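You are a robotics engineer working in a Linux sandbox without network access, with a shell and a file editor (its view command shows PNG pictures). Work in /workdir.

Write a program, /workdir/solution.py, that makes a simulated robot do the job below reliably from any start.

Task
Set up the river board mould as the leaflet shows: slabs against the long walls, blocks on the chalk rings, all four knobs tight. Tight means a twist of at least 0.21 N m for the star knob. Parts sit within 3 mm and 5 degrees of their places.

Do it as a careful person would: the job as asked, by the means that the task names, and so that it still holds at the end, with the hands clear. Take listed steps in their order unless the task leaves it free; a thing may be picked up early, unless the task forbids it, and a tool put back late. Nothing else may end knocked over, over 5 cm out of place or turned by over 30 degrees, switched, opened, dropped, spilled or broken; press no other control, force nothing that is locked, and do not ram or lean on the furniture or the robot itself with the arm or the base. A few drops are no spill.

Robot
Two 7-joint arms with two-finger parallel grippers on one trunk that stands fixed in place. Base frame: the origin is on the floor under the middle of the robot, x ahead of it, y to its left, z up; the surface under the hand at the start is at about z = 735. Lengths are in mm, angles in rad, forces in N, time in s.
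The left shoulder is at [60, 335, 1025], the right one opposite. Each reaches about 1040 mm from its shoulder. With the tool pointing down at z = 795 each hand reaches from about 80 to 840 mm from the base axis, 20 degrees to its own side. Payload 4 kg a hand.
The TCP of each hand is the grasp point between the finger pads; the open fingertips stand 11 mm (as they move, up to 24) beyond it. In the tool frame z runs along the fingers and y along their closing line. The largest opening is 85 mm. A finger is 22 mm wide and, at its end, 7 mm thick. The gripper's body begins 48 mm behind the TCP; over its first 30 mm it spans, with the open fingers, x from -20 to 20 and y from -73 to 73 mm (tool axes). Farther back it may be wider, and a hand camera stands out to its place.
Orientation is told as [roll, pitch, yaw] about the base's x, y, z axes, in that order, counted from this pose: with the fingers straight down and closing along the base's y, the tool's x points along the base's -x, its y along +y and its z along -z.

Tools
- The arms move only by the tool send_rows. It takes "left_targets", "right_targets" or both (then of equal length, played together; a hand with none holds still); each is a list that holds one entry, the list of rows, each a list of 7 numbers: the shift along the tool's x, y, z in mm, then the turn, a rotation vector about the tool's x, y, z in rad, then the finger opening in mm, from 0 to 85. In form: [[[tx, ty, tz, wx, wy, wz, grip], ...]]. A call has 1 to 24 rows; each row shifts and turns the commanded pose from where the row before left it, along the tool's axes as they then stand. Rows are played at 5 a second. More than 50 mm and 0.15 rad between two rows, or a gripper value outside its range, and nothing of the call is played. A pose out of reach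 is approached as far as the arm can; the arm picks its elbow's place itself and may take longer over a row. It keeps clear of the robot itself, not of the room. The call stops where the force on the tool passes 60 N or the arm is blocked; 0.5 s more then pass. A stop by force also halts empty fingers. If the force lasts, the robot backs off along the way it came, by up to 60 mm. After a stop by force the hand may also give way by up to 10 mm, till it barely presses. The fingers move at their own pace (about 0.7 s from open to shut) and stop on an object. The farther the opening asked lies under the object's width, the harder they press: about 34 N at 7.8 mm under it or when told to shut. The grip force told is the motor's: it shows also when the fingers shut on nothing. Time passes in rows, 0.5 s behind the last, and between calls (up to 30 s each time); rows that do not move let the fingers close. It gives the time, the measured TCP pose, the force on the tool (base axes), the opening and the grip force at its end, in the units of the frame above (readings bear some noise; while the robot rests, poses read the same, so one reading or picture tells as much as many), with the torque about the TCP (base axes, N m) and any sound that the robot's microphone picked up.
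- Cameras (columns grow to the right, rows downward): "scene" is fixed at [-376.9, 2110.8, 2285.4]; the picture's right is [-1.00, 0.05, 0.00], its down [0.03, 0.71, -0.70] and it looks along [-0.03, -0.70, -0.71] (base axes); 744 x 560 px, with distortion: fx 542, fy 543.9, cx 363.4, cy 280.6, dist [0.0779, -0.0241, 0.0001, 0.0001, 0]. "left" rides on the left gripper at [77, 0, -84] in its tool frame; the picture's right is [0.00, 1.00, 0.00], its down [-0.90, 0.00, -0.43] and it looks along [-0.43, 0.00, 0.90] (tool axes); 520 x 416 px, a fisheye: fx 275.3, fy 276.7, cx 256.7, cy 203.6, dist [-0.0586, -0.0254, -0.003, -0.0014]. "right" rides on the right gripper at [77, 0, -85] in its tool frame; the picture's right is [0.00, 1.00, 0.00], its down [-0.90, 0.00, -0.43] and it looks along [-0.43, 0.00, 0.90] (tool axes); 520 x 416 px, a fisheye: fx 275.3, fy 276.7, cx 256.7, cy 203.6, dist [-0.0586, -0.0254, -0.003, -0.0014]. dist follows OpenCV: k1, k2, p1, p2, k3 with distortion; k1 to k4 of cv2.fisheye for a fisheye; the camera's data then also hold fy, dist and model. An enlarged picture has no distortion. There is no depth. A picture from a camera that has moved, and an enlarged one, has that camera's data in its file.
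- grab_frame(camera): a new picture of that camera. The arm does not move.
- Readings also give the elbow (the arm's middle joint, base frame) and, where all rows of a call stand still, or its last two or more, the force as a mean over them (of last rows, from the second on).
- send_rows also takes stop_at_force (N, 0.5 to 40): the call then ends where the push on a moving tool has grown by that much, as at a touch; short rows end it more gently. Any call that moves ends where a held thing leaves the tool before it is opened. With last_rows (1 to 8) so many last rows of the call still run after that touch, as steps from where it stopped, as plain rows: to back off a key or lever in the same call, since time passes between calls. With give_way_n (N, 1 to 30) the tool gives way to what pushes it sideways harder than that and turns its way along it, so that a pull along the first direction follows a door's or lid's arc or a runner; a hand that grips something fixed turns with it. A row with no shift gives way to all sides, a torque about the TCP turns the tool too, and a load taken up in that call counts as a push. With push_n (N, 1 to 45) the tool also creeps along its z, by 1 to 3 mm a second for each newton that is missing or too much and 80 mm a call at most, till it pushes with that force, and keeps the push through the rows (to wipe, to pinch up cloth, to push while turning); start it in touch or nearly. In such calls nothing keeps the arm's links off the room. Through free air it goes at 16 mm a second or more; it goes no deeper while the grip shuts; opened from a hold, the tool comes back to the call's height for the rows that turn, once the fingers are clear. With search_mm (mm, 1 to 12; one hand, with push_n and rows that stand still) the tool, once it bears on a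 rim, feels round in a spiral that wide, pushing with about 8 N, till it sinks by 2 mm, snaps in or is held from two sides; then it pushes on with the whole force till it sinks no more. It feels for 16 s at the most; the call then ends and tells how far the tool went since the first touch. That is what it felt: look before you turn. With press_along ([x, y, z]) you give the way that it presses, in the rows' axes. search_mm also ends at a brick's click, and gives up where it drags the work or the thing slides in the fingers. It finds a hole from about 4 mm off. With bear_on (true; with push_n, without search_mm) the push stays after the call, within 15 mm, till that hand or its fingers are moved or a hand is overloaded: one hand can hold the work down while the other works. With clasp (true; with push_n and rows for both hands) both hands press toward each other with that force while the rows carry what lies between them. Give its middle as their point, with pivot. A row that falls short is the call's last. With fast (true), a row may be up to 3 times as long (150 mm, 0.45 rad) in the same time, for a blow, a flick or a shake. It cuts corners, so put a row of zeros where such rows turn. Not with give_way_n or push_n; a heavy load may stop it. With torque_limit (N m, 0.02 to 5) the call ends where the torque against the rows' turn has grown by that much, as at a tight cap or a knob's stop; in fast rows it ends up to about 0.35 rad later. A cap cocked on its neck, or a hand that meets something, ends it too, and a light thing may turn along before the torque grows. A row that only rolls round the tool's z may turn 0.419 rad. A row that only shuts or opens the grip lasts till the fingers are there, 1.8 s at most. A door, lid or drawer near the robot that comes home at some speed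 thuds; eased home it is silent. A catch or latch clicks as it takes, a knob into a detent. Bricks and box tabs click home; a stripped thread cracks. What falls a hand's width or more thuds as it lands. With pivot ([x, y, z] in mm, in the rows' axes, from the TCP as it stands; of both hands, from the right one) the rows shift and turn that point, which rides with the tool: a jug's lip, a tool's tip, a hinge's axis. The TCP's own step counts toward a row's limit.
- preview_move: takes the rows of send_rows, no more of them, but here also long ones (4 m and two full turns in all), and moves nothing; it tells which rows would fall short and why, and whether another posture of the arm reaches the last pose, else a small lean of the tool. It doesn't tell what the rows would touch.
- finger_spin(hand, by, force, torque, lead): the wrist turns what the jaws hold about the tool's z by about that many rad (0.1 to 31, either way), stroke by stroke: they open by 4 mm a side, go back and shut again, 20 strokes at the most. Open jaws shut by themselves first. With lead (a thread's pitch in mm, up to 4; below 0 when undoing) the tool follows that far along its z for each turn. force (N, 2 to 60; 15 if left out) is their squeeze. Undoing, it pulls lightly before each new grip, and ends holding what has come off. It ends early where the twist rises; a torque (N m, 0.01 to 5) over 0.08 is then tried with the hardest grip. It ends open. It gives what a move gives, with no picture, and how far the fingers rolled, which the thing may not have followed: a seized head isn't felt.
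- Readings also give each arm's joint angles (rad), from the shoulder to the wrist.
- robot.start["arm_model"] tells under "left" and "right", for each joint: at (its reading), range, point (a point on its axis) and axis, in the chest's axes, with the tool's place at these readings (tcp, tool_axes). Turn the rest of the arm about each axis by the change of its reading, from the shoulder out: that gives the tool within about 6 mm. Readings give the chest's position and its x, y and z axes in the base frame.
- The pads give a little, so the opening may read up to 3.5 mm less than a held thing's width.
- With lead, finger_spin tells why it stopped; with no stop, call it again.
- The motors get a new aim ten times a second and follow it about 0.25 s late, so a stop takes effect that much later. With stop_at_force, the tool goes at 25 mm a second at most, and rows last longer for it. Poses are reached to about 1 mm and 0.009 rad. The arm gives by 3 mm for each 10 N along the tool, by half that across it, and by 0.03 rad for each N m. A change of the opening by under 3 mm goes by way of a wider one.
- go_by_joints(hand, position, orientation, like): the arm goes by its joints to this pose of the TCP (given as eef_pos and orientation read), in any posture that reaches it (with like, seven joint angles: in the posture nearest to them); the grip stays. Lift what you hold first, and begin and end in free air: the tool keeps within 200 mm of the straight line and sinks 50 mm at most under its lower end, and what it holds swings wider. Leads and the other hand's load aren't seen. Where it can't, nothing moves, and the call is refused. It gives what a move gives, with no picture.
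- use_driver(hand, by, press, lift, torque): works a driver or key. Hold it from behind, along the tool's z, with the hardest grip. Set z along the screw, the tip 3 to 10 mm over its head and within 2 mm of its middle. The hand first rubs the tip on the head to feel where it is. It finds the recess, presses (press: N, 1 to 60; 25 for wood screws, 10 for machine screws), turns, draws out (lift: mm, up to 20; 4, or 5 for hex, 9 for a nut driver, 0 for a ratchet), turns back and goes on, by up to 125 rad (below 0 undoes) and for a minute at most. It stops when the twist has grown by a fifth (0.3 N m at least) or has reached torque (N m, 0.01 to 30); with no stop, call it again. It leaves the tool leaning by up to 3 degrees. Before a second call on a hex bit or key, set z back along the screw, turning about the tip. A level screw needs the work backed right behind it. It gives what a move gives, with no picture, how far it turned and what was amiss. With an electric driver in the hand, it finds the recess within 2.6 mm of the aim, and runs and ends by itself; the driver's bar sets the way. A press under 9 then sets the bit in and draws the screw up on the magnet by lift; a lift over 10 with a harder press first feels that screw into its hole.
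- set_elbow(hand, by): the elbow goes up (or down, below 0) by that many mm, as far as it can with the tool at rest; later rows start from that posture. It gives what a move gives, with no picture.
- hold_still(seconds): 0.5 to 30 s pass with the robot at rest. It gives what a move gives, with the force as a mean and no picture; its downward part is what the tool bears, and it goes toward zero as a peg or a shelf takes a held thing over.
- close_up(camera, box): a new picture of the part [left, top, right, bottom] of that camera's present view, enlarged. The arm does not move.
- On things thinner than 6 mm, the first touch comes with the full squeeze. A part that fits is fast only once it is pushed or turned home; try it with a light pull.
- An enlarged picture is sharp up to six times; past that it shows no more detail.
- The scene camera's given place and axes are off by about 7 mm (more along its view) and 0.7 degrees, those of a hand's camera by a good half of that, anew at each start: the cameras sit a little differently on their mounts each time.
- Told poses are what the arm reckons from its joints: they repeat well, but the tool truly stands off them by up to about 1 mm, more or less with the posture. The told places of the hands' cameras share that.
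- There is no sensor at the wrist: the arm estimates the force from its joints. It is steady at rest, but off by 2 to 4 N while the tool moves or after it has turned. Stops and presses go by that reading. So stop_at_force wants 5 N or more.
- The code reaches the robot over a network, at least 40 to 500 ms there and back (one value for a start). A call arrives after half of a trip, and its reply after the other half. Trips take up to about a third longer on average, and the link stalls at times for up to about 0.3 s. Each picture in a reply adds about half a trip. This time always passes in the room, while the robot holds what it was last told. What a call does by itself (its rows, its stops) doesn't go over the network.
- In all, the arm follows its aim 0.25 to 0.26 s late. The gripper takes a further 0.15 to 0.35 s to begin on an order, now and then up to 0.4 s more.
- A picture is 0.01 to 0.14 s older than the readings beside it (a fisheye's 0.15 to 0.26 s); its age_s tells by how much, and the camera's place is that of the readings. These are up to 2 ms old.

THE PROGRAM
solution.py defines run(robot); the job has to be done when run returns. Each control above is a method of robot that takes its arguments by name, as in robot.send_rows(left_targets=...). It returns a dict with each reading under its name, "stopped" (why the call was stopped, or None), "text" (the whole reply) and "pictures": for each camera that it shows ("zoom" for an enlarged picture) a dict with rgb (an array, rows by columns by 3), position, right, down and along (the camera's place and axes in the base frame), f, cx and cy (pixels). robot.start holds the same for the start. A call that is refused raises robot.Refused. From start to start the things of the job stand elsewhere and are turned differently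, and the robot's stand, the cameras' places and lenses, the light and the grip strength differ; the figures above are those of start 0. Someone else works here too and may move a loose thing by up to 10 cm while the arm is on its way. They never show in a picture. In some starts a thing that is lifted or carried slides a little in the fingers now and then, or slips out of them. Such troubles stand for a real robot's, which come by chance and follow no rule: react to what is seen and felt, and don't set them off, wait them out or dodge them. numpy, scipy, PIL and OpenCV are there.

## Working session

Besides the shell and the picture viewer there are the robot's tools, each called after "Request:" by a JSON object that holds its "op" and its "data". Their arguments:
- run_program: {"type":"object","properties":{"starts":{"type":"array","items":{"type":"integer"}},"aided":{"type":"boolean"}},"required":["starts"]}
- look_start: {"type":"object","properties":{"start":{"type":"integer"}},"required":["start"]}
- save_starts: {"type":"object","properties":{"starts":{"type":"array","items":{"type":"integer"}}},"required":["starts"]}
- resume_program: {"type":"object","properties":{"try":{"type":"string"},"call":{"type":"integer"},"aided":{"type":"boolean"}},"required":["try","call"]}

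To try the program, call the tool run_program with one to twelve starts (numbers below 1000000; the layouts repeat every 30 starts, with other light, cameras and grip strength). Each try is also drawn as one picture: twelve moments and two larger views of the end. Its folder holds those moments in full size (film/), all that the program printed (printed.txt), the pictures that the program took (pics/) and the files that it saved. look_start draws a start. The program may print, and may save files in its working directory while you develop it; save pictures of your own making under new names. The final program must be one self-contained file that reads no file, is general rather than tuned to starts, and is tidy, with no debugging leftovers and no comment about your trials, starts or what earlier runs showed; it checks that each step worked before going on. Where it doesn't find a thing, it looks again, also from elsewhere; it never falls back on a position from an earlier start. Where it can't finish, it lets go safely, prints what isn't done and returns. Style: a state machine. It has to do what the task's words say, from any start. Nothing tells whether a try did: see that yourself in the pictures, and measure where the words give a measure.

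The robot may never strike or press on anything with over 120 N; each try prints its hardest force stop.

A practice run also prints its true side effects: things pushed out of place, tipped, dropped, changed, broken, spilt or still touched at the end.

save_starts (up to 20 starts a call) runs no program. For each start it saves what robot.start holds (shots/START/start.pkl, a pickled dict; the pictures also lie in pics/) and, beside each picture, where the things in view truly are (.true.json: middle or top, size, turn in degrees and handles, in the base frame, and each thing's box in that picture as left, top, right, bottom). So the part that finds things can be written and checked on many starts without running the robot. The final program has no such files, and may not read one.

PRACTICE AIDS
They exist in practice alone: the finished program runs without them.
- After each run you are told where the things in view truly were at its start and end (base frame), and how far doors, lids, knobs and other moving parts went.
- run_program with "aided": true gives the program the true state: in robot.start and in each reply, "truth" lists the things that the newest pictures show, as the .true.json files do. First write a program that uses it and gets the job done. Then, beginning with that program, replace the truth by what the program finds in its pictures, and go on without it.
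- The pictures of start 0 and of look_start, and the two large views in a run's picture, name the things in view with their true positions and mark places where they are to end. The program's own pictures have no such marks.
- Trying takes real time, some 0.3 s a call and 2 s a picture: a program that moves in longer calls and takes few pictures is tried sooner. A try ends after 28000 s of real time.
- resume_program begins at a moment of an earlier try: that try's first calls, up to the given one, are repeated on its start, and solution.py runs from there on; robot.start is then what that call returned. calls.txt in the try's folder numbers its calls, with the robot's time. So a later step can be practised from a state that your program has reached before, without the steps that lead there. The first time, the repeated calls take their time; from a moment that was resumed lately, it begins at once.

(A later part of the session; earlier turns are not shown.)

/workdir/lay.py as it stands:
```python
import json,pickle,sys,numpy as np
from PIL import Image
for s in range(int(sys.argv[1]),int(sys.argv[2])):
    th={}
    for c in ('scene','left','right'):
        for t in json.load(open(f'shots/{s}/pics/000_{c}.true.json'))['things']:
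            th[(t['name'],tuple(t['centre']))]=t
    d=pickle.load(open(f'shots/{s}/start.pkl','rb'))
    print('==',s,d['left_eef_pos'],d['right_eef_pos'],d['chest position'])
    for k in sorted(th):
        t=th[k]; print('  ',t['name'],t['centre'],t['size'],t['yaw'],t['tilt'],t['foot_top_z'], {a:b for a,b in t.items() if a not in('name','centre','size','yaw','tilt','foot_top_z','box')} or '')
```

```bash
cd /workdir; cat > solution.py <<'E'
import numpy as np, pickle
from scipy.spatial.transform import Rotation as Rot
R0=np.diag([-1.,1,-1])
def pose(r,h):
    return np.array(r[h+'_eef_pos']), Rot.from_euler('xyz',r[h+'_orientation']).as_matrix()@R0
def move(robot,r,h,p,R,g=85):
    p0,Ra=pose(r,h)
    w=Rot.from_matrix(Ra.T@R).as_rotvec()
    n=int(max(np.linalg.norm(p-p0)/40,np.linalg.norm(w)/0.12))+1
    rows=[];Rc=Ra
    for i in range(n):
        rows.append([*(Rc.T@(p-p0)/n),*(w/n),g]); Rc=Rc@Rot.from_rotvec(w/n).as_matrix()
    for i in range(0,n,24):
        r=robot.send_rows(**{h+'_targets':[[list(map(float,x)) for x in rows[i:i+24]]]})
    print(r['text']); print(r['pictures'].keys())
    return r
def run(robot):
    r=robot.start
    print([k for k in r])
    print(r.get('truth'))
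    z=robot.close_up(camera='scene',box=[10,100,140,215])
    r=move(robot,r,'left',np.array([430,350,1060.]),R0)
    R=Rot.from_euler('y',-0.5).as_matrix()@R0
    r=move(robot,r,'right',np.array([600,-100,1020.]),R)
    f=robot.grab_frame(camera='right')
    print(f['text'])
    for box in ([130,80,390,290],[140,100,270,200],[250,100,380,200],[140,180,270,280],[250,180,380,280]):
        z=robot.close_up(camera='right',box=box)
        print(z['text'],{k:(v if k!='rgb' else v.shape) for k,v in z['pictures']['zoom'].items()})
E
```

```text
(no output)
```

Request:
{"op": "run_program", "data": {"starts": [0], "aided": true}}

```text
start 0: the program ran to its end; ended at 6 s after 9 calls; force stops 0; side effects: none; picture: runs/004_start0/film.png
truly, at the start (base frame, mm): long mould wall middle [540.0, 125.0, 773.0], turned -180.0 degrees; short mould wall middle [439.0, 223.0, 773.0], turned 0.0 degrees; live-edge walnut slab middle [560.0, -282.0, 764.0], turned 0.0 degrees; clamp bar middle [560.0, 275.0, 758.0], turned 0.0 degrees; long mould wall middle [540.0, 175.0, 773.0], turned -180.0 degrees; short mould wall middle [589.0, 218.0, 773.0], turned 12.0 degrees; live-edge walnut slab middle [560.0, -362.0, 764.0], turned 0.0 degrees; clamp bar middle [560.0, -431.0, 758.0], turned 0.0 degrees; hold-down block middle [450.0, 50.0, 762.0], turned -90.0 degrees; hold-down block middle [446.0, 6.0, 762.0], turned 48.0 degrees; hold-down block middle [450.0, -66.0, 762.0], turned -90.0 degrees; hold-down block middle [450.0, -124.0, 762.0], turned -90.0 degrees; round spirit level middle [341.0, 135.0, 751.0], turned -90.0 degrees; star knob middle [371.0, 50.0, 763.0], turned 37.0 degrees; star knob middle [388.0, -21.0, 763.0], turned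 -90.0 degrees; star knob middle [408.0, -139.0, 763.0], turned 176.0 degrees
truly, at the end (base frame, mm): long mould wall middle [540.0, 125.0, 773.0], turned -180.0 degrees; short mould wall middle [439.0, 223.0, 773.0], turned 0.0 degrees; live-edge walnut slab middle [560.0, -282.0, 764.0], turned 0.0 degrees; clamp bar middle [560.0, 275.0, 758.0], turned 0.0 degrees; long mould wall middle [540.0, 175.0, 773.0], turned -180.0 degrees; short mould wall middle [589.0, 218.0, 773.0], turned 12.0 degrees; live-edge walnut slab middle [560.0, -362.0, 764.0], turned 0.0 degrees; clamp bar middle [560.0, -431.0, 758.0], turned 0.0 degrees; hold-down block middle [450.0, 50.0, 762.0], turned -90.0 degrees; hold-down block middle [446.0, 6.0, 762.0], turned 48.0 degrees; hold-down block middle [450.0, -66.0, 762.0], turned -90.0 degrees; hold-down block middle [450.0, -124.0, 762.0], turned -90.0 degrees; round spirit level middle [341.0, 135.0, 751.0], turned -90.0 degrees; star knob middle [371.0, 50.0, 763.0], turned 37.0 degrees; star knob middle [388.0, -21.0, 763.0], turned -90.0 degrees; star knob middle [408.0, -139.0, 763.0], turned 176.0 degrees
, -417.0, 1419.0]
left joints allow a turn about the tool's z of: [0.0, -6.283]
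chest position: [-0.2, -0.0, 1024.8]
chest axes: [[1.0, 0.0001, 0.0], [-0.0001, 1.0, 0.0], [0.0, 0.0, 1.0]]
dict_keys([])
time: 4.4
left_eef_pos: [430.2, 350.0, 1059.8]
left_orientation: [0.0, 0.0, 0.002]
left_force: [0.4, 1.1, 1.0]
left_moment: [-0.23, -0.14, 0.1]
left_finger_gap: 85.3
left_grasp_force: 0.1
left_joint angles: [-0.595, 0.208, -0.66, 1.628, 0.129, 1.349, 3.058]
left_elbow: [124.8, 382.1, 1437.1]
right_eef_pos: [599.9, -99.3, 1019.5]
right_orientation: [0.002, -0.496, -0.002]
right_force: [0.0, 0.1, -0.3]
right_moment: [-0.31, -0.11, 0.06]
right_finger_gap: 85.3
right_grasp_force: 0.1
right_joint angles: [-0.038, 0.564, -0.916, 1.539, 0.932, 1.012, 1.997]
right_elbow: [280.0, -346.1, 1383.0]
right joints allow a turn about the tool's z of: [6.283, -1.222]
chest position: [-0.2, -0.0, 1024.8]
chest axes: [[1.0, 0.0001, 0.0], [-0.0001, 1.0, 0.0], [0.0, 0.0, 1.0]]
dict_keys([])
taken
1.63 times; it has an f, cx and cy of its own {'position': array([ 491.6,  -99.2, 1057.6]), 'right': array([0.0014, 1.    , 0.0016]), 'down': array([ 0.5896, -0.0021,  0.8077]), 'along': array([ 8.077e-01, -1.000e-04, -5.896e-01]), 'f': 450.1, 'cx': 251.5, 'cy': 301.8, 'age_s': 0.232, 'rgb': (520, 520, 3)}
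3.49 times; it has an f, cx and cy of its own {'position': array([ 491.5,  -99.2, 1057.6]), 'right': array([0.0012, 1.    , 0.0016]), 'down': array([ 0.5895, -0.002 ,  0.8077]), 'along': array([ 0.8077, -0.    , -0.5895]), 'f': 960.5, 'cx': 470.4, 'cy': 473.9, 'age_s': 0.234, 'rgb': (520, 520, 3)}
3.44 times; it has an f, cx and cy of its own {'position': array([ 491.5,  -99.1, 1057.7]), 'right': array([0.0012, 1.    , 0.0015]), 'down': array([ 0.5895, -0.0019,  0.8077]), 'along': array([ 0.8077, -0.    , -0.5895]), 'f': 947.6, 'cx': 24.2, 'cy': 473.2, 'age_s': 0.222, 'rgb': (520, 520, 3)}
3.60 times; it has an f, cx and cy of its own {'position': array([ 491.5,  -99.1, 1057.7]), 'right': array([0.0013, 1.    , 0.0016]), 'down': array([ 0.5896, -0.002 ,  0.8077]), 'along': array([ 8.077e-01, -1.000e-04, -5.896e-01]), 'f': 992.3, 'cx': 470.2, 'cy': 152.4, 'age_s': 0.233, 'rgb': (520, 520, 3)}
3.55 times; it has an f, cx and cy of its own {'position': array([ 491.6,  -99.1, 1057.6]), 'right': array([0.0013, 1.    , 0.0016]), 'down': array([ 0.5897, -0.002 ,  0.8076]), 'along': array([ 0.8076, -0.    , -0.5897]), 'f': 978.6, 'cx': 24.5, 'cy': 152.6, 'age_s': 0.222, 'rgb': (520, 520, 3)}
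```

```bash
cd /workdir; ls -R runs/004_start0; head -c 7000 runs/004_start0/printed.txt | tail -c 2500; head -c 1200 runs/004_start0/printed.txt; cat runs/004_start0/calls.txt
```

```text
runs/004_start0:
calls.txt
film
film.png
pics
printed.txt
solution.py

runs/004_start0/film:
00_0s.png
01_0s.png
02_0s.png
03_5s.png
04_5s.png
05_5s.png
06_5s.png
07_5s.png
08_5s.png
09_6s.png
10_6s.png
11_6s.png

runs/004_start0/pics:
000_left.json
000_left.png
000_right.json
000_right.png
000_scene.json
000_scene.png
001_zoom.json
001_zoom.png
004_right.json
004_right.png
005_zoom.json
005_zoom.png
006_zoom.json
006_zoom.png
008_zoom.json
008_zoom.png
009_zoom.json
009_zoom.png
010_zoom.json
010_zoom.png
, -417.0, 1419.0]
left joints allow a turn about the tool's z of: [0.0, -6.283]
chest position: [-0.2, -0.0, 1024.8]
chest axes: [[1.0, 0.0001, 0.0], [-0.0001, 1.0, 0.0], [0.0, 0.0, 1.0]]
dict_keys([])
time: 4.4
left_eef_pos: [430.2, 350.0, 1059.8]
left_orientation: [0.0, 0.0, 0.002]
left_force: [0.4, 1.1, 1.0]
left_moment: [-0.23, -0.14, 0.1]
left_finger_gap: 85.3
left_grasp_force: 0.1
left_joint angles: [-0.595, 0.208, -0.66, 1.628, 0.129, 1.349, 3.058]
left_elbow: [124.8, 382.1, 1437.1]
right_eef_pos: [599.9, -99.3, 1019.5]
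right_orientation: [0.002, -0.496, -0.002]
right_force: [0.0, 0.1, -0.3]
right_moment: [-0.31, -0.11, 0.06]
right_finger_gap: 85.3
right_grasp_force: 0.1
right_joint angles: [-0.038, 0.564, -0.916, 1.539, 0.932, 1.012, 1.997]
right_elbow: [280.0, -346.1, 1383.0]
right joints allow a turn about the tool's z of: [6.283, -1.222]
chest position: [-0.2, -0.0, 1024.8]
chest axes: [[1.0, 0.0001, 0.0], [-0.0001, 1.0, 0.0], [0.0, 0.0, 1.0]]
dict_keys([])
taken
1.63 times; it has an f, cx and cy of its own {'position': array([ 491.6,  -99.2, 1057.6]), 'right': array([0.0014, 1.    , 0.0016]), 'down': array([ 0.5896, -0.0021,  0.8077]), 'along': array([ 8.077e-01, -1.000e-04, -5.896e-01]), 'f': 450.1, 'cx': 251.5, 'cy': 301.8, 'age_s': 0.232, 'rgb': (520, 520, 3)}
3.49 times; it has an f, cx and cy of its own {'position': array([ 491.5,  -99.2, 1057.6]), 'right': array([0.0012, 1.    , 0.0016]), 'down': array([ 0.5895, -0.002 ,  0.8077]), 'along': array([ 0.8077, -0.    , -0.5895]), 'f': 960.5, 'cx': 470.4, 'cy': 473.9, 'age_s': 0.234, 'rgb': (520, 520, 3)}
3.44 times; it has an f, cx and cy of its own {'position': array([ 491.5,  -99.1, 1057.7]), 'right': array([0.0012, 1.    , 0.0015]), 'down': array([ 0.5895, -0.0019,  0.8077]), 'along': array([ 0.8077, -0.    , -0.5895]), 'f': 947.6, 'cx': 24.2, 'cy': 473.2, 'age_s': 0.222, 'rgb': (520, 520, 3)}
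3.60 times; it has an f, cx and cy of its own {'position': array([ 491.5,  -99.1, 1057.7]), 'right': array([0.0013, 1.    , 0.0016]), 'down': array([ 0.5896, -0.002 ,  0.8077]), 'along': array([ 8.077e-01, -1.000e-04, -5.896e-01]), 'f': 992.3, 'cx': 470.2, 'cy': 152.4, 'age_s': 0.233, 'rgb': (520, 520, 3)}
3.55 times; it has an f, cx and cy of its own {'position': array([ 491.6,  -99.1, 1057.6]), 'right': array([0.0013, 1.    , 0.0016]), 'down': array([ 0.5897, -0.002 ,  0.8076]), 'along': array([ 0.8076, -0.    , -0.5897]), 'f': 978.6, 'cx': 24.5, 'cy': 152.6, 'age_s': 0.222, 'rgb': (520, 520, 3)}
['stopped', 'text', 'time', 'left_eef_pos', 'left_orientation', 'left_force', 'left_moment', 'left_finger_gap', 'left_grasp_force', 'left_joint angles', 'left_elbow', 'right_eef_pos', 'right_orientation', 'right_force', 'right_moment', 'right_finger_gap', 'right_grasp_force', 'right_joint angles', 'right_elbow', 'chest position', 'chest axes', 'truth', 'pictures', 'arm_model']
[{'name': 'long mould wall', 'centre': [540.0, 125.0, 773.0], 'size': [250.0, 16.0, 40.0], 'yaw': -180.0, 'tilt': 0, 'foot_top_z': [753.0, 793.0]}, {'name': 'short mould wall', 'centre': [439.0, 223.0, 773.0], 'size': [128.0, 12.0, 40.0], 'yaw': 0.0, 'tilt': 0, 'foot_top_z': [753.0, 793.0]}, {'name': 'live-edge walnut slab', 'centre': [560.0, -282.0, 764.0], 'size': [200.0, 48.0, 22.0], 'yaw': 0.0, 'tilt': 0, 'foot_top_z': [753.0, 775.0]}, {'name': 'clamp bar', 'centre': [560.0, 275.0, 758.0], 'size': [172.0, 24.0, 10.0], 'yaw': 0.0, 'tilt': 0, 'foot_top_z': [753.0, 763.0]}, {'name': 'long mould wall', 'centre': [540.0, 175.0, 773.0], 'size': [250.0, 16.0, 40.0], 'yaw': -180.0, 'tilt': 0, 'foot_top_z': [753.0, 793.0]}, {'name': 'short mould wall', 'centre': [589.0, 218.0, 773.0], 'size': [128.0, 12.0, 40.0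], 1 0.2 s close_up
2 2.3 s send_rows
3 4.4 s send_rows
4 4.6 s grab_frame
5 4.9 s close_up
6 5.2 s close_up
7 5.5 s close_up
8 5.8 s close_up
9 6.2 s close_up
```

View /workdir/runs/004_start0/film.png

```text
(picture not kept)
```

```bash
cd /workdir; python3 -c "
from PIL import Image
d='runs/004_start0/pics/'
Image.open(d+'005_zoom.png').rotate(180).resize((1300,1300),Image.LANCZOS).save('pics/leaf0.png')
W=Image.new('RGB',(1600,1600))
for i,n in enumerate(['010','009','008','006']):
    W.paste(Image.open(d+n+'_zoom.png').rotate(180).resize((800,800),Image.LANCZOS),(i%2*800,i//2*800))
W.save('pics/leaf1.png')
"
```

```text
(no output)
```

View /workdir/pics/leaf1.png

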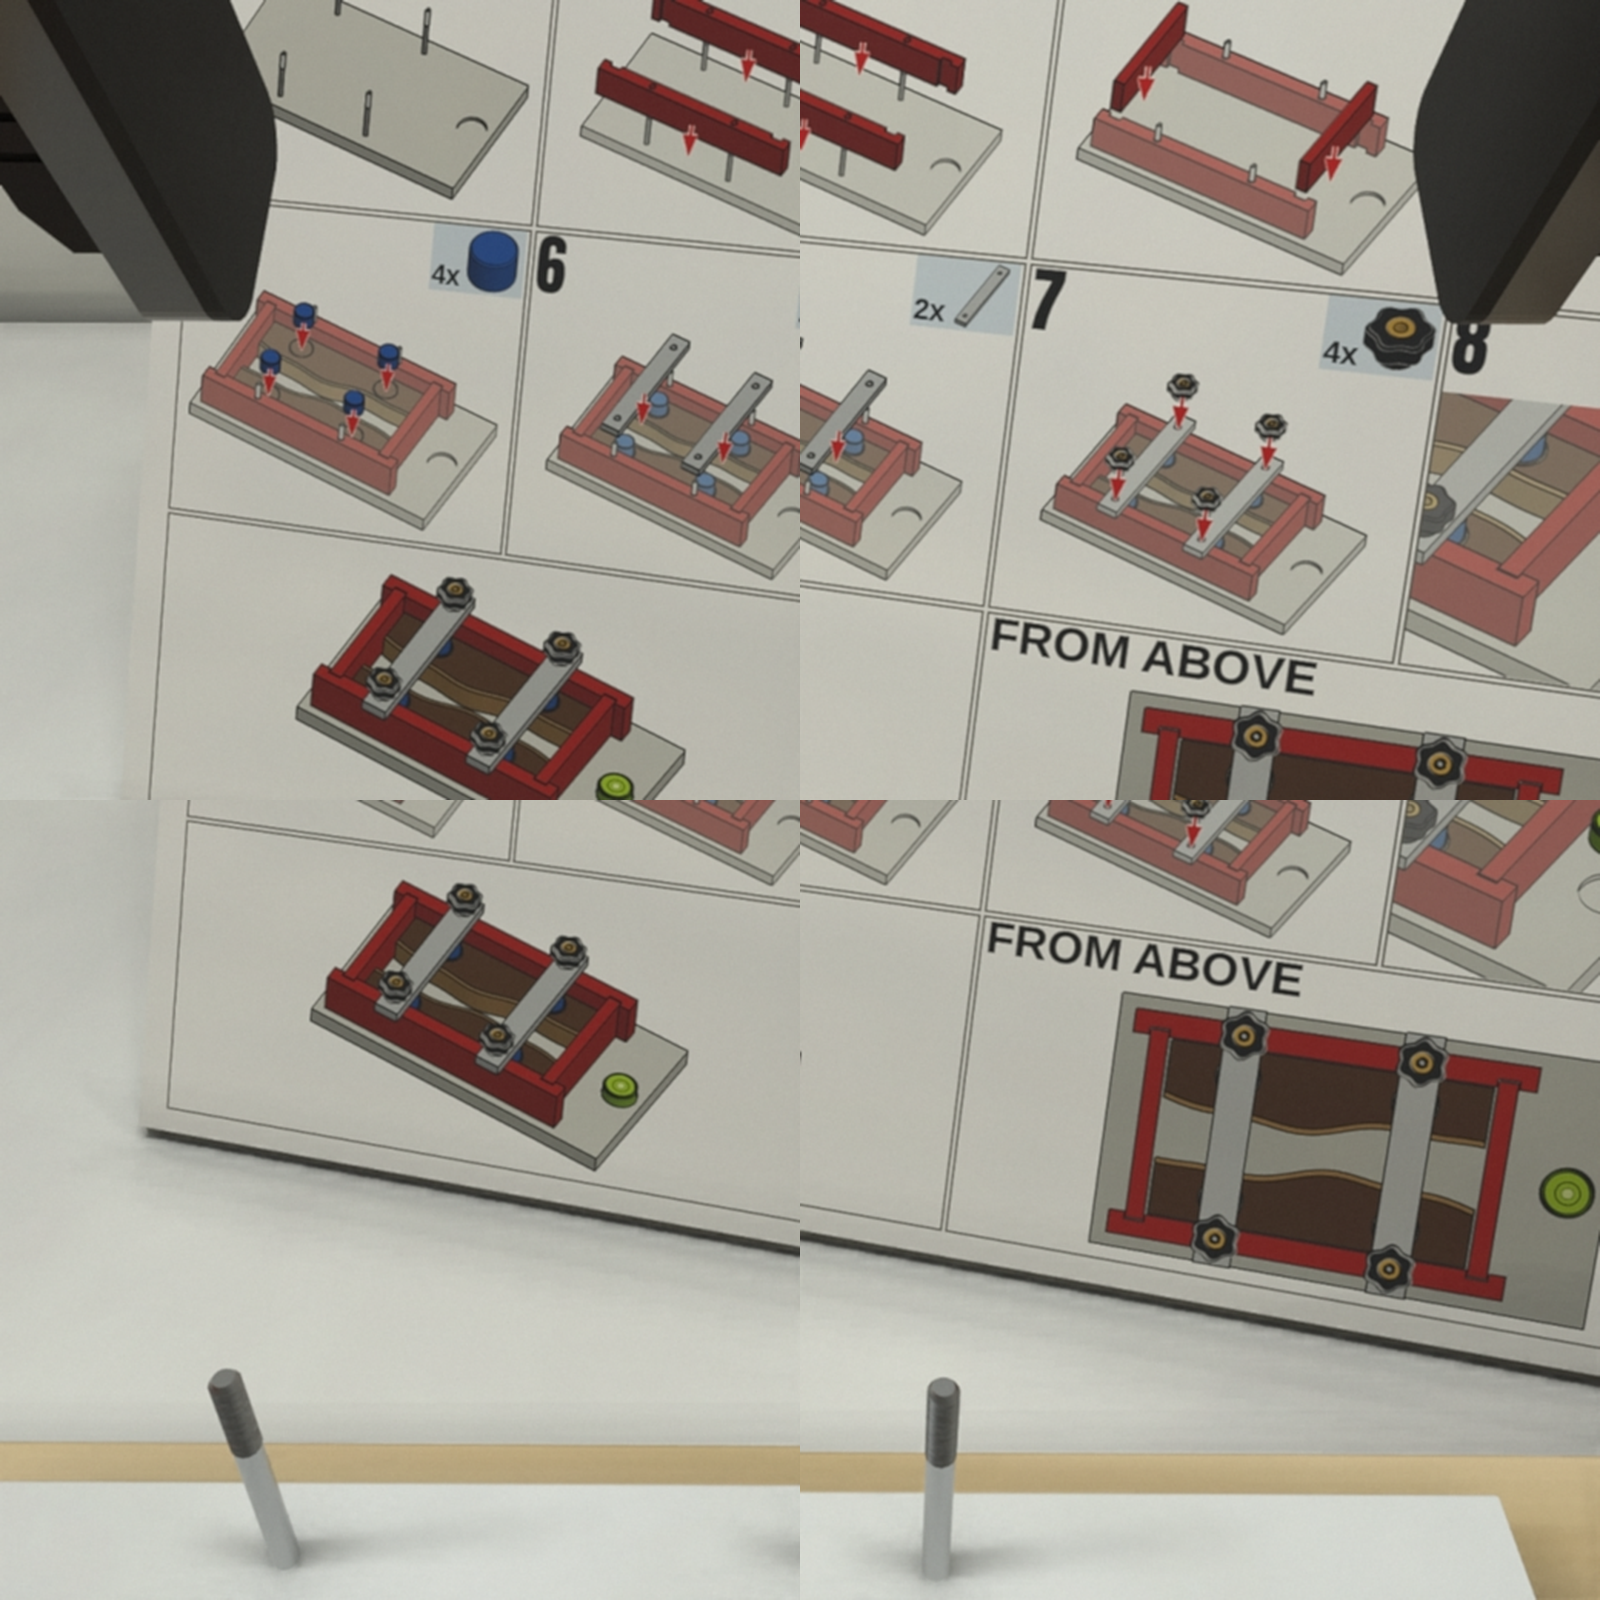

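```bash
cd /workdir; python3 lay.py 0 40 > lay.txt; grep -E "==|\] -?[0-9.]+ [1-9][0-9]* \[|\[7[34][0-9].0, 7" lay.txt | cut -c1-130; cat > common.py <<'E'
import numpy as np, cv2
def project(cam,P):
    d=np.asarray(P,float)-np.asarray(cam['position'])
    x=d@np.asarray(cam['right']);y=d@np.asarray(cam['down']);z=d@np.asarray(cam['along'])
    if cam.get('model')=='fisheye':
        r=np.hypot(x,y)+1e-9;t=np.arctan2(r,z);k=cam['dist'];t2=t*t
        s=t*(1+t2*(k[0]+t2*(k[1]+t2*(k[2]+t2*k[3]))))/r
        return np.stack([cam['cx']+cam['f']*x*s,cam['cy']+cam['fy']*y*s],-1)
    return np.stack([cam['cx']+cam['f']*x/z,cam['cy']+cam.get('fy',cam['f'])*y/z],-1)
def ortho(cam,z,x0,x1,y0,y1,res=1.0):
    X,Y=np.meshgrid(np.arange(x1,x0,-res),np.arange(y1,y0,-res),indexing='ij')
    uv=project(cam,np.stack([X,Y,np.full_like(X,z)],-1)).astype(np.float32)
    return cv2.remap(cam['rgb'],uv[...,0],uv[...,1],cv2.INTER_CUBIC)
E
python3 -c "
import pickle,numpy as np,cv2
from common import *
from PIL import Image
for g in range(0,30,10):
    ims=[]
    for s in range(g,g+10):
        d=pickle.load(open(f'shots/{s}/start.pkl','rb'))
        a=ortho(d['pictures']['left'],760,220,740,-650,650,1.4);b=ortho(d['pictures']['right'],760,220,740,-650,650,1.4)
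        m=int((650-(d['left_eef_pos'][1]+d['right_eef_pos'][1])/2)/1.4)
        a[:,m:]=b[:,m:]
        cv2.putText(a,str(s),(10,30),0,1,(255,0,255),2)
        ims.append(a)
    Image.fromarray(np.vstack([np.hstack(ims[i:i+2]) for i in range(0,10,2)])).save(f'pics/o{g}.png')
"
```

```text
== 0 [431.4, 159.1, 1061.9] [411.8, -206.5, 1078.1] [-0.2, -0.0, 1024.8]
   round spirit level [341.0, 135.0, 751.0] [32.0, 32.0, 15.0] -90.0 90 [732.0, 770.0] 
== 1 [517.4, 166.2, 1030.6] [477.7, -259.0, 1045.6] [0.2, -0.1, 1024.9]
   star knob [289.0, 1.0, 749.0] [32.0, 28.0, 20.0] 110.0 90 [728.0, 770.0] 
== 2 [485.8, 243.8, 1010.4] [510.7, -185.7, 1001.0] [0.0, 0.1, 1024.8]
   clamp bar [527.0, -428.0, 753.0] [172.0, 24.0, 10.0] -49.0 10 [735.0, 771.0] 
   star knob [384.0, 150.0, 749.0] [32.0, 28.0, 20.0] -91.0 90 [728.0, 770.0] 
== 3 [427.1, 170.6, 1058.6] [493.0, -228.8, 1004.6] [-0.1, 0.1, 1024.9]
   short mould wall [650.0, 285.0, 770.0] [128.0, 12.0, 40.0] -179.0 14 [735.0, 805.0] 
== 4 [481.2, 402.5, 1058.6] [375.4, -24.4, 1018.1] [-0.0, 0.1, 1024.8]
   clamp bar [504.0, 508.0, 750.0] [172.0, 24.0, 10.0] 57.0 8 [735.0, 766.0] 
== 5 [439.7, 136.0, 1069.0] [486.7, -241.5, 1034.2] [-0.0, -0.0, 1024.9]
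== 6 [539.7, 63.0, 1090.3] [495.3, -374.4, 1089.3] [0.0, -0.1, 1024.7]
   clamp bar [489.0, -536.0, 752.0] [172.0, 24.0, 10.0] -51.0 9 [735.0, 769.0] 
== 7 [512.9, 178.9, 1001.7] [456.4, -295.1, 1065.0] [0.1, -0.2, 1025.0]
== 8 [522.9, 147.2, 1002.3] [418.7, -191.2, 1098.0] [0.2, -0.1, 1024.8]
   clamp bar [537.0, 325.0, 740.0] [172.0, 24.0, 10.0] -177.0 0 [735.0, 745.0] 
   short mould wall [801.0, 214.0, 755.0] [128.0, 12.0, 40.0] -84.0 0 [735.0, 775.0] 
== 9 [426.4, 172.7, 1101.1] [512.8, -180.1, 1002.1] [-0.1, -0.2, 1024.7]
   clamp bar [450.0, 421.0, 740.0] [172.0, 24.0, 10.0] 2.0 0 [735.0, 745.0] 
   round spirit level [520.0, -368.0, 751.0] [32.0, 32.0, 15.0] 5.0 90 [732.0, 770.0] 
== 10 [452.6, 301.5, 1054.0] [454.9, -66.6, 1086.6] [0.0, 0.0, 1024.8]
   clamp bar [426.0, 471.0, 740.0] [172.0, 24.0, 10.0] -6.0 0 [735.0, 745.0] 
== 11 [509.2, 188.6, 1034.9] [415.1, -197.2, 1073.0] [0.0, -0.0, 1024.9]
   clamp bar [402.0, 316.0, 755.0] [172.0, 24.0, 10.0] 138.0 13 [735.0, 774.0] 
   clamp bar [501.0, -491.0, 752.0] [172.0, 24.0, 10.0] -128.0 9 [735.0, 768.0] 
   star knob [336.0, -38.0, 748.0] [32.0, 28.0, 20.0] -32.0 57 [725.0, 771.0] 
== 12 [512.0, 344.1, 1021.7] [450.8, -88.5, 1071.2] [-0.1, 0.2, 1024.7]
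   clamp bar [491.0, -352.0, 751.0] [172.0, 24.0, 10.0] -102.0 7 [735.0, 767.0] 
== 13 [478.2, 257.2, 1082.4] [516.3, -168.0, 1034.9] [-0.1, -0.0, 1024.8]
   clamp bar [420.0, 440.0, 751.0] [172.0, 24.0, 10.0] -138.0 10 [735.0, 767.0] 
   round spirit level [293.0, 36.0, 751.0] [32.0, 32.0, 15.0] 18.0 47 [732.0, 770.0] 
== 14 [487.1, 241.5, 1061.3] [502.1, -209.2, 1030.9] [-0.0, 0.1, 1024.8]
   clamp bar [515.0, -455.0, 751.0] [172.0, 24.0, 10.0] 90.0 7 [735.0, 767.0] 
   clamp bar [515.0, 381.0, 753.0] [172.0, 24.0, 10.0] 88.0 9 [735.0, 772.0] 
== 15 [495.5, 384.2, 1016.3] [457.0, -48.8, 999.4] [0.1, 0.1, 1024.6]
== 16 [431.5, 158.7, 1098.4] [471.1, -332.4, 1058.4] [-0.0, 0.1, 1024.7]
== 17 [450.6, 94.4, 1091.0] [483.8, -248.4, 1019.4] [0.1, -0.1, 1024.7]
   clamp bar [538.0, 317.0, 754.0] [172.0, 24.0, 10.0] 142.0 13 [735.0, 774.0] 
   star knob [433.0, -129.0, 749.0] [32.0, 28.0, 20.0] -103.0 90 [728.0, 770.0] 
== 18 [500.5, 211.8, 1040.0] [511.0, -186.1, 1017.5] [-0.1, 0.1, 1024.8]
   clamp bar [495.0, 358.0, 756.0] [172.0, 24.0, 10.0] -144.0 15 [735.0, 777.0] 
   clamp bar [584.0, -445.0, 752.0] [172.0, 24.0, 10.0] -93.0 8 [735.0, 769.0] 
== 19 [520.0, 157.7, 999.1] [501.1, -210.2, 1021.3] [-0.0, -0.0, 1024.8]
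   round spirit level [287.0, -228.0, 751.0] [32.0, 32.0, 15.0] 86.0 90 [729.0, 773.0] 
== 20 [477.9, 258.1, 1079.1] [492.6, -229.8, 1053.7] [-0.1, -0.0, 1024.7]
   clamp bar [475.0, 387.0, 740.0] [172.0, 24.0, 10.0] 8.0 0 [735.0, 745.0] 
   star knob [329.0, 33.0, 749.0] [32.0, 28.0, 20.0] -78.0 90 [728.0, 770.0] 
== 21 [453.6, 299.1, 1096.9] [434.7, -149.5, 1074.2] [-0.1, 0.0, 1024.8]
   clamp bar [471.0, 423.0, 740.0] [172.0, 24.0, 10.0] -173.0 0 [735.0, 745.0] 
== 22 [511.9, 182.4, 996.8] [505.9, -197.6, 1031.7] [0.0, -0.1, 1024.7]
   star knob [289.0, -36.0, 749.0] [32.0, 28.0, 20.0] 136.0 90 [728.0, 770.0] 
== 23 [445.7, 113.3, 1037.1] [553.8, -373.0, 996.5] [-0.2, 0.1, 1025.0]
   clamp bar [456.0, 330.0, 753.0] [172.0, 24.0, 10.0] -46.0 10 [735.0, 770.0] 
   short mould wall [700.0, 224.0, 770.0] [128.0, 12.0, 40.0] -175.0 14 [735.0, 805.0] 
== 24 [532.8, 106.1, 1021.0] [490.6, -234.5, 1015.5] [0.1, -0.0, 1024.7]
   clamp bar [463.0, -460.0, 754.0] [172.0, 24.0, 10.0] -17.0 22 [735.0, 773.0] 
== 25 [451.9, 84.2, 1047.0] [536.5, -324.4, 995.5] [0.1, 0.0, 1024.8]
   clamp bar [326.0, 315.0, 754.0] [172.0, 24.0, 10.0] -153.0 16 [735.0, 773.0] 
   star knob [236.0, 4.0, 749.0] [32.0, 28.0, 20.0] 90.0 90 [728.0, 770.0] 
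== 26 [511.3, 184.6, 1038.0] [448.4, -307.5, 1086.4] [-0.2, -0.1, 1024.8]
   clamp bar [373.0, 329.0, 753.0] [172.0, 24.0, 10.0] 136.0 11 [735.0, 770.0] 
== 27 [522.0, 149.8, 1021.1] [491.9, -231.4, 1040.2] [-0.1, -0.3, 1024.9]
   clamp bar [554.0, 317.0, 740.0] [172.0, 24.0, 10.0] 179.0 180 [735.0, 745.0] 
== 28 [472.9, 267.5, 1043.3] [453.7, -73.4, 1077.0] [-0.1, 0.2, 1024.8]
   clamp bar [508.0, 436.0, 752.0] [172.0, 24.0, 10.0] -65.0 9 [735.0, 770.0] 
== 29 [498.0, 217.6, 1014.7] [471.0, -271.4, 1080.1] [-0.0, 0.0, 1024.9]
== 30 [490.8, 234.1, 1026.6] [414.2, -199.4, 1078.0] [0.2, 0.0, 1024.8]
   round spirit level [341.0, 135.0, 751.0] [32.0, 32.0, 15.0] -90.0 90 [732.0, 770.0] 
== 31 [511.5, 183.7, 1013.4] [435.9, -147.2, 1098.9] [-0.1, -0.0, 1024.8]
   star knob [289.0, 0.0, 749.0] [32.0, 28.0, 20.0] 110.0 90 [728.0, 770.0] 
== 32 [435.4, 148.3, 1078.5] [495.5, -225.0, 1037.5] [-0.1, 0.2, 1024.7]
   clamp bar [527.0, -428.0, 753.0] [172.0, 24.0, 10.0] -49.0 10 [735.0, 771.0] 
   star knob [384.0, 150.0, 749.0] [32.0, 28.0, 20.0] -91.0 90 [728.0, 770.0] 
== 33 [512.7, 179.2, 1027.2] [475.7, -262.7, 1085.2] [0.2, -0.0, 1024.9]
   short mould wall [650.0, 285.0, 770.0] [128.0, 12.0, 40.0] -179.0 14 [735.0, 805.0] 
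== 34 [458.7, 291.8, 1092.0] [456.0, -64.9, 1095.7] [-0.1, -0.0, 1024.8]
   clamp bar [504.0, 508.0, 750.0] [172.0, 24.0, 10.0] 57.0 8 [735.0, 766.0] 
== 35 [518.2, 164.4, 1040.4] [492.7, -229.6, 1058.5] [0.0, -0.0, 1024.8]
== 36 [539.9, 61.8, 1078.9] [464.7, -281.8, 1088.8] [-0.0, 0.0, 1024.6]
   clamp bar [489.0, -536.0, 752.0] [172.0, 24.0, 10.0] -51.0 9 [735.0, 769.0] 
== 37 [508.3, 192.9, 1040.0] [411.6, -204.7, 1076.3] [0.0, 0.1, 1024.8]
== 38 [436.4, 145.1, 1047.7] [485.8, -244.0, 997.4] [0.0, 0.0, 1024.9]
   clamp bar [537.0, 325.0, 740.0] [172.0, 24.0, 10.0] -177.0 0 [735.0, 745.0] 
   short mould wall [801.0, 214.0, 755.0] [128.0, 12.0, 40.0] -84.0 0 [735.0, 775.0] 
== 39 [510.4, 187.0, 1049.8] [439.0, -137.1, 1094.2] [0.0, -0.0, 1024.8]
   clamp bar [450.0, 421.0, 740.0] [172.0, 24.0, 10.0] 2.0 0 [735.0, 745.0] 
   round spirit level [520.0, -368.0, 751.0] [32.0, 32.0, 15.0] 5.0 90 [732.0, 770.0] 
```

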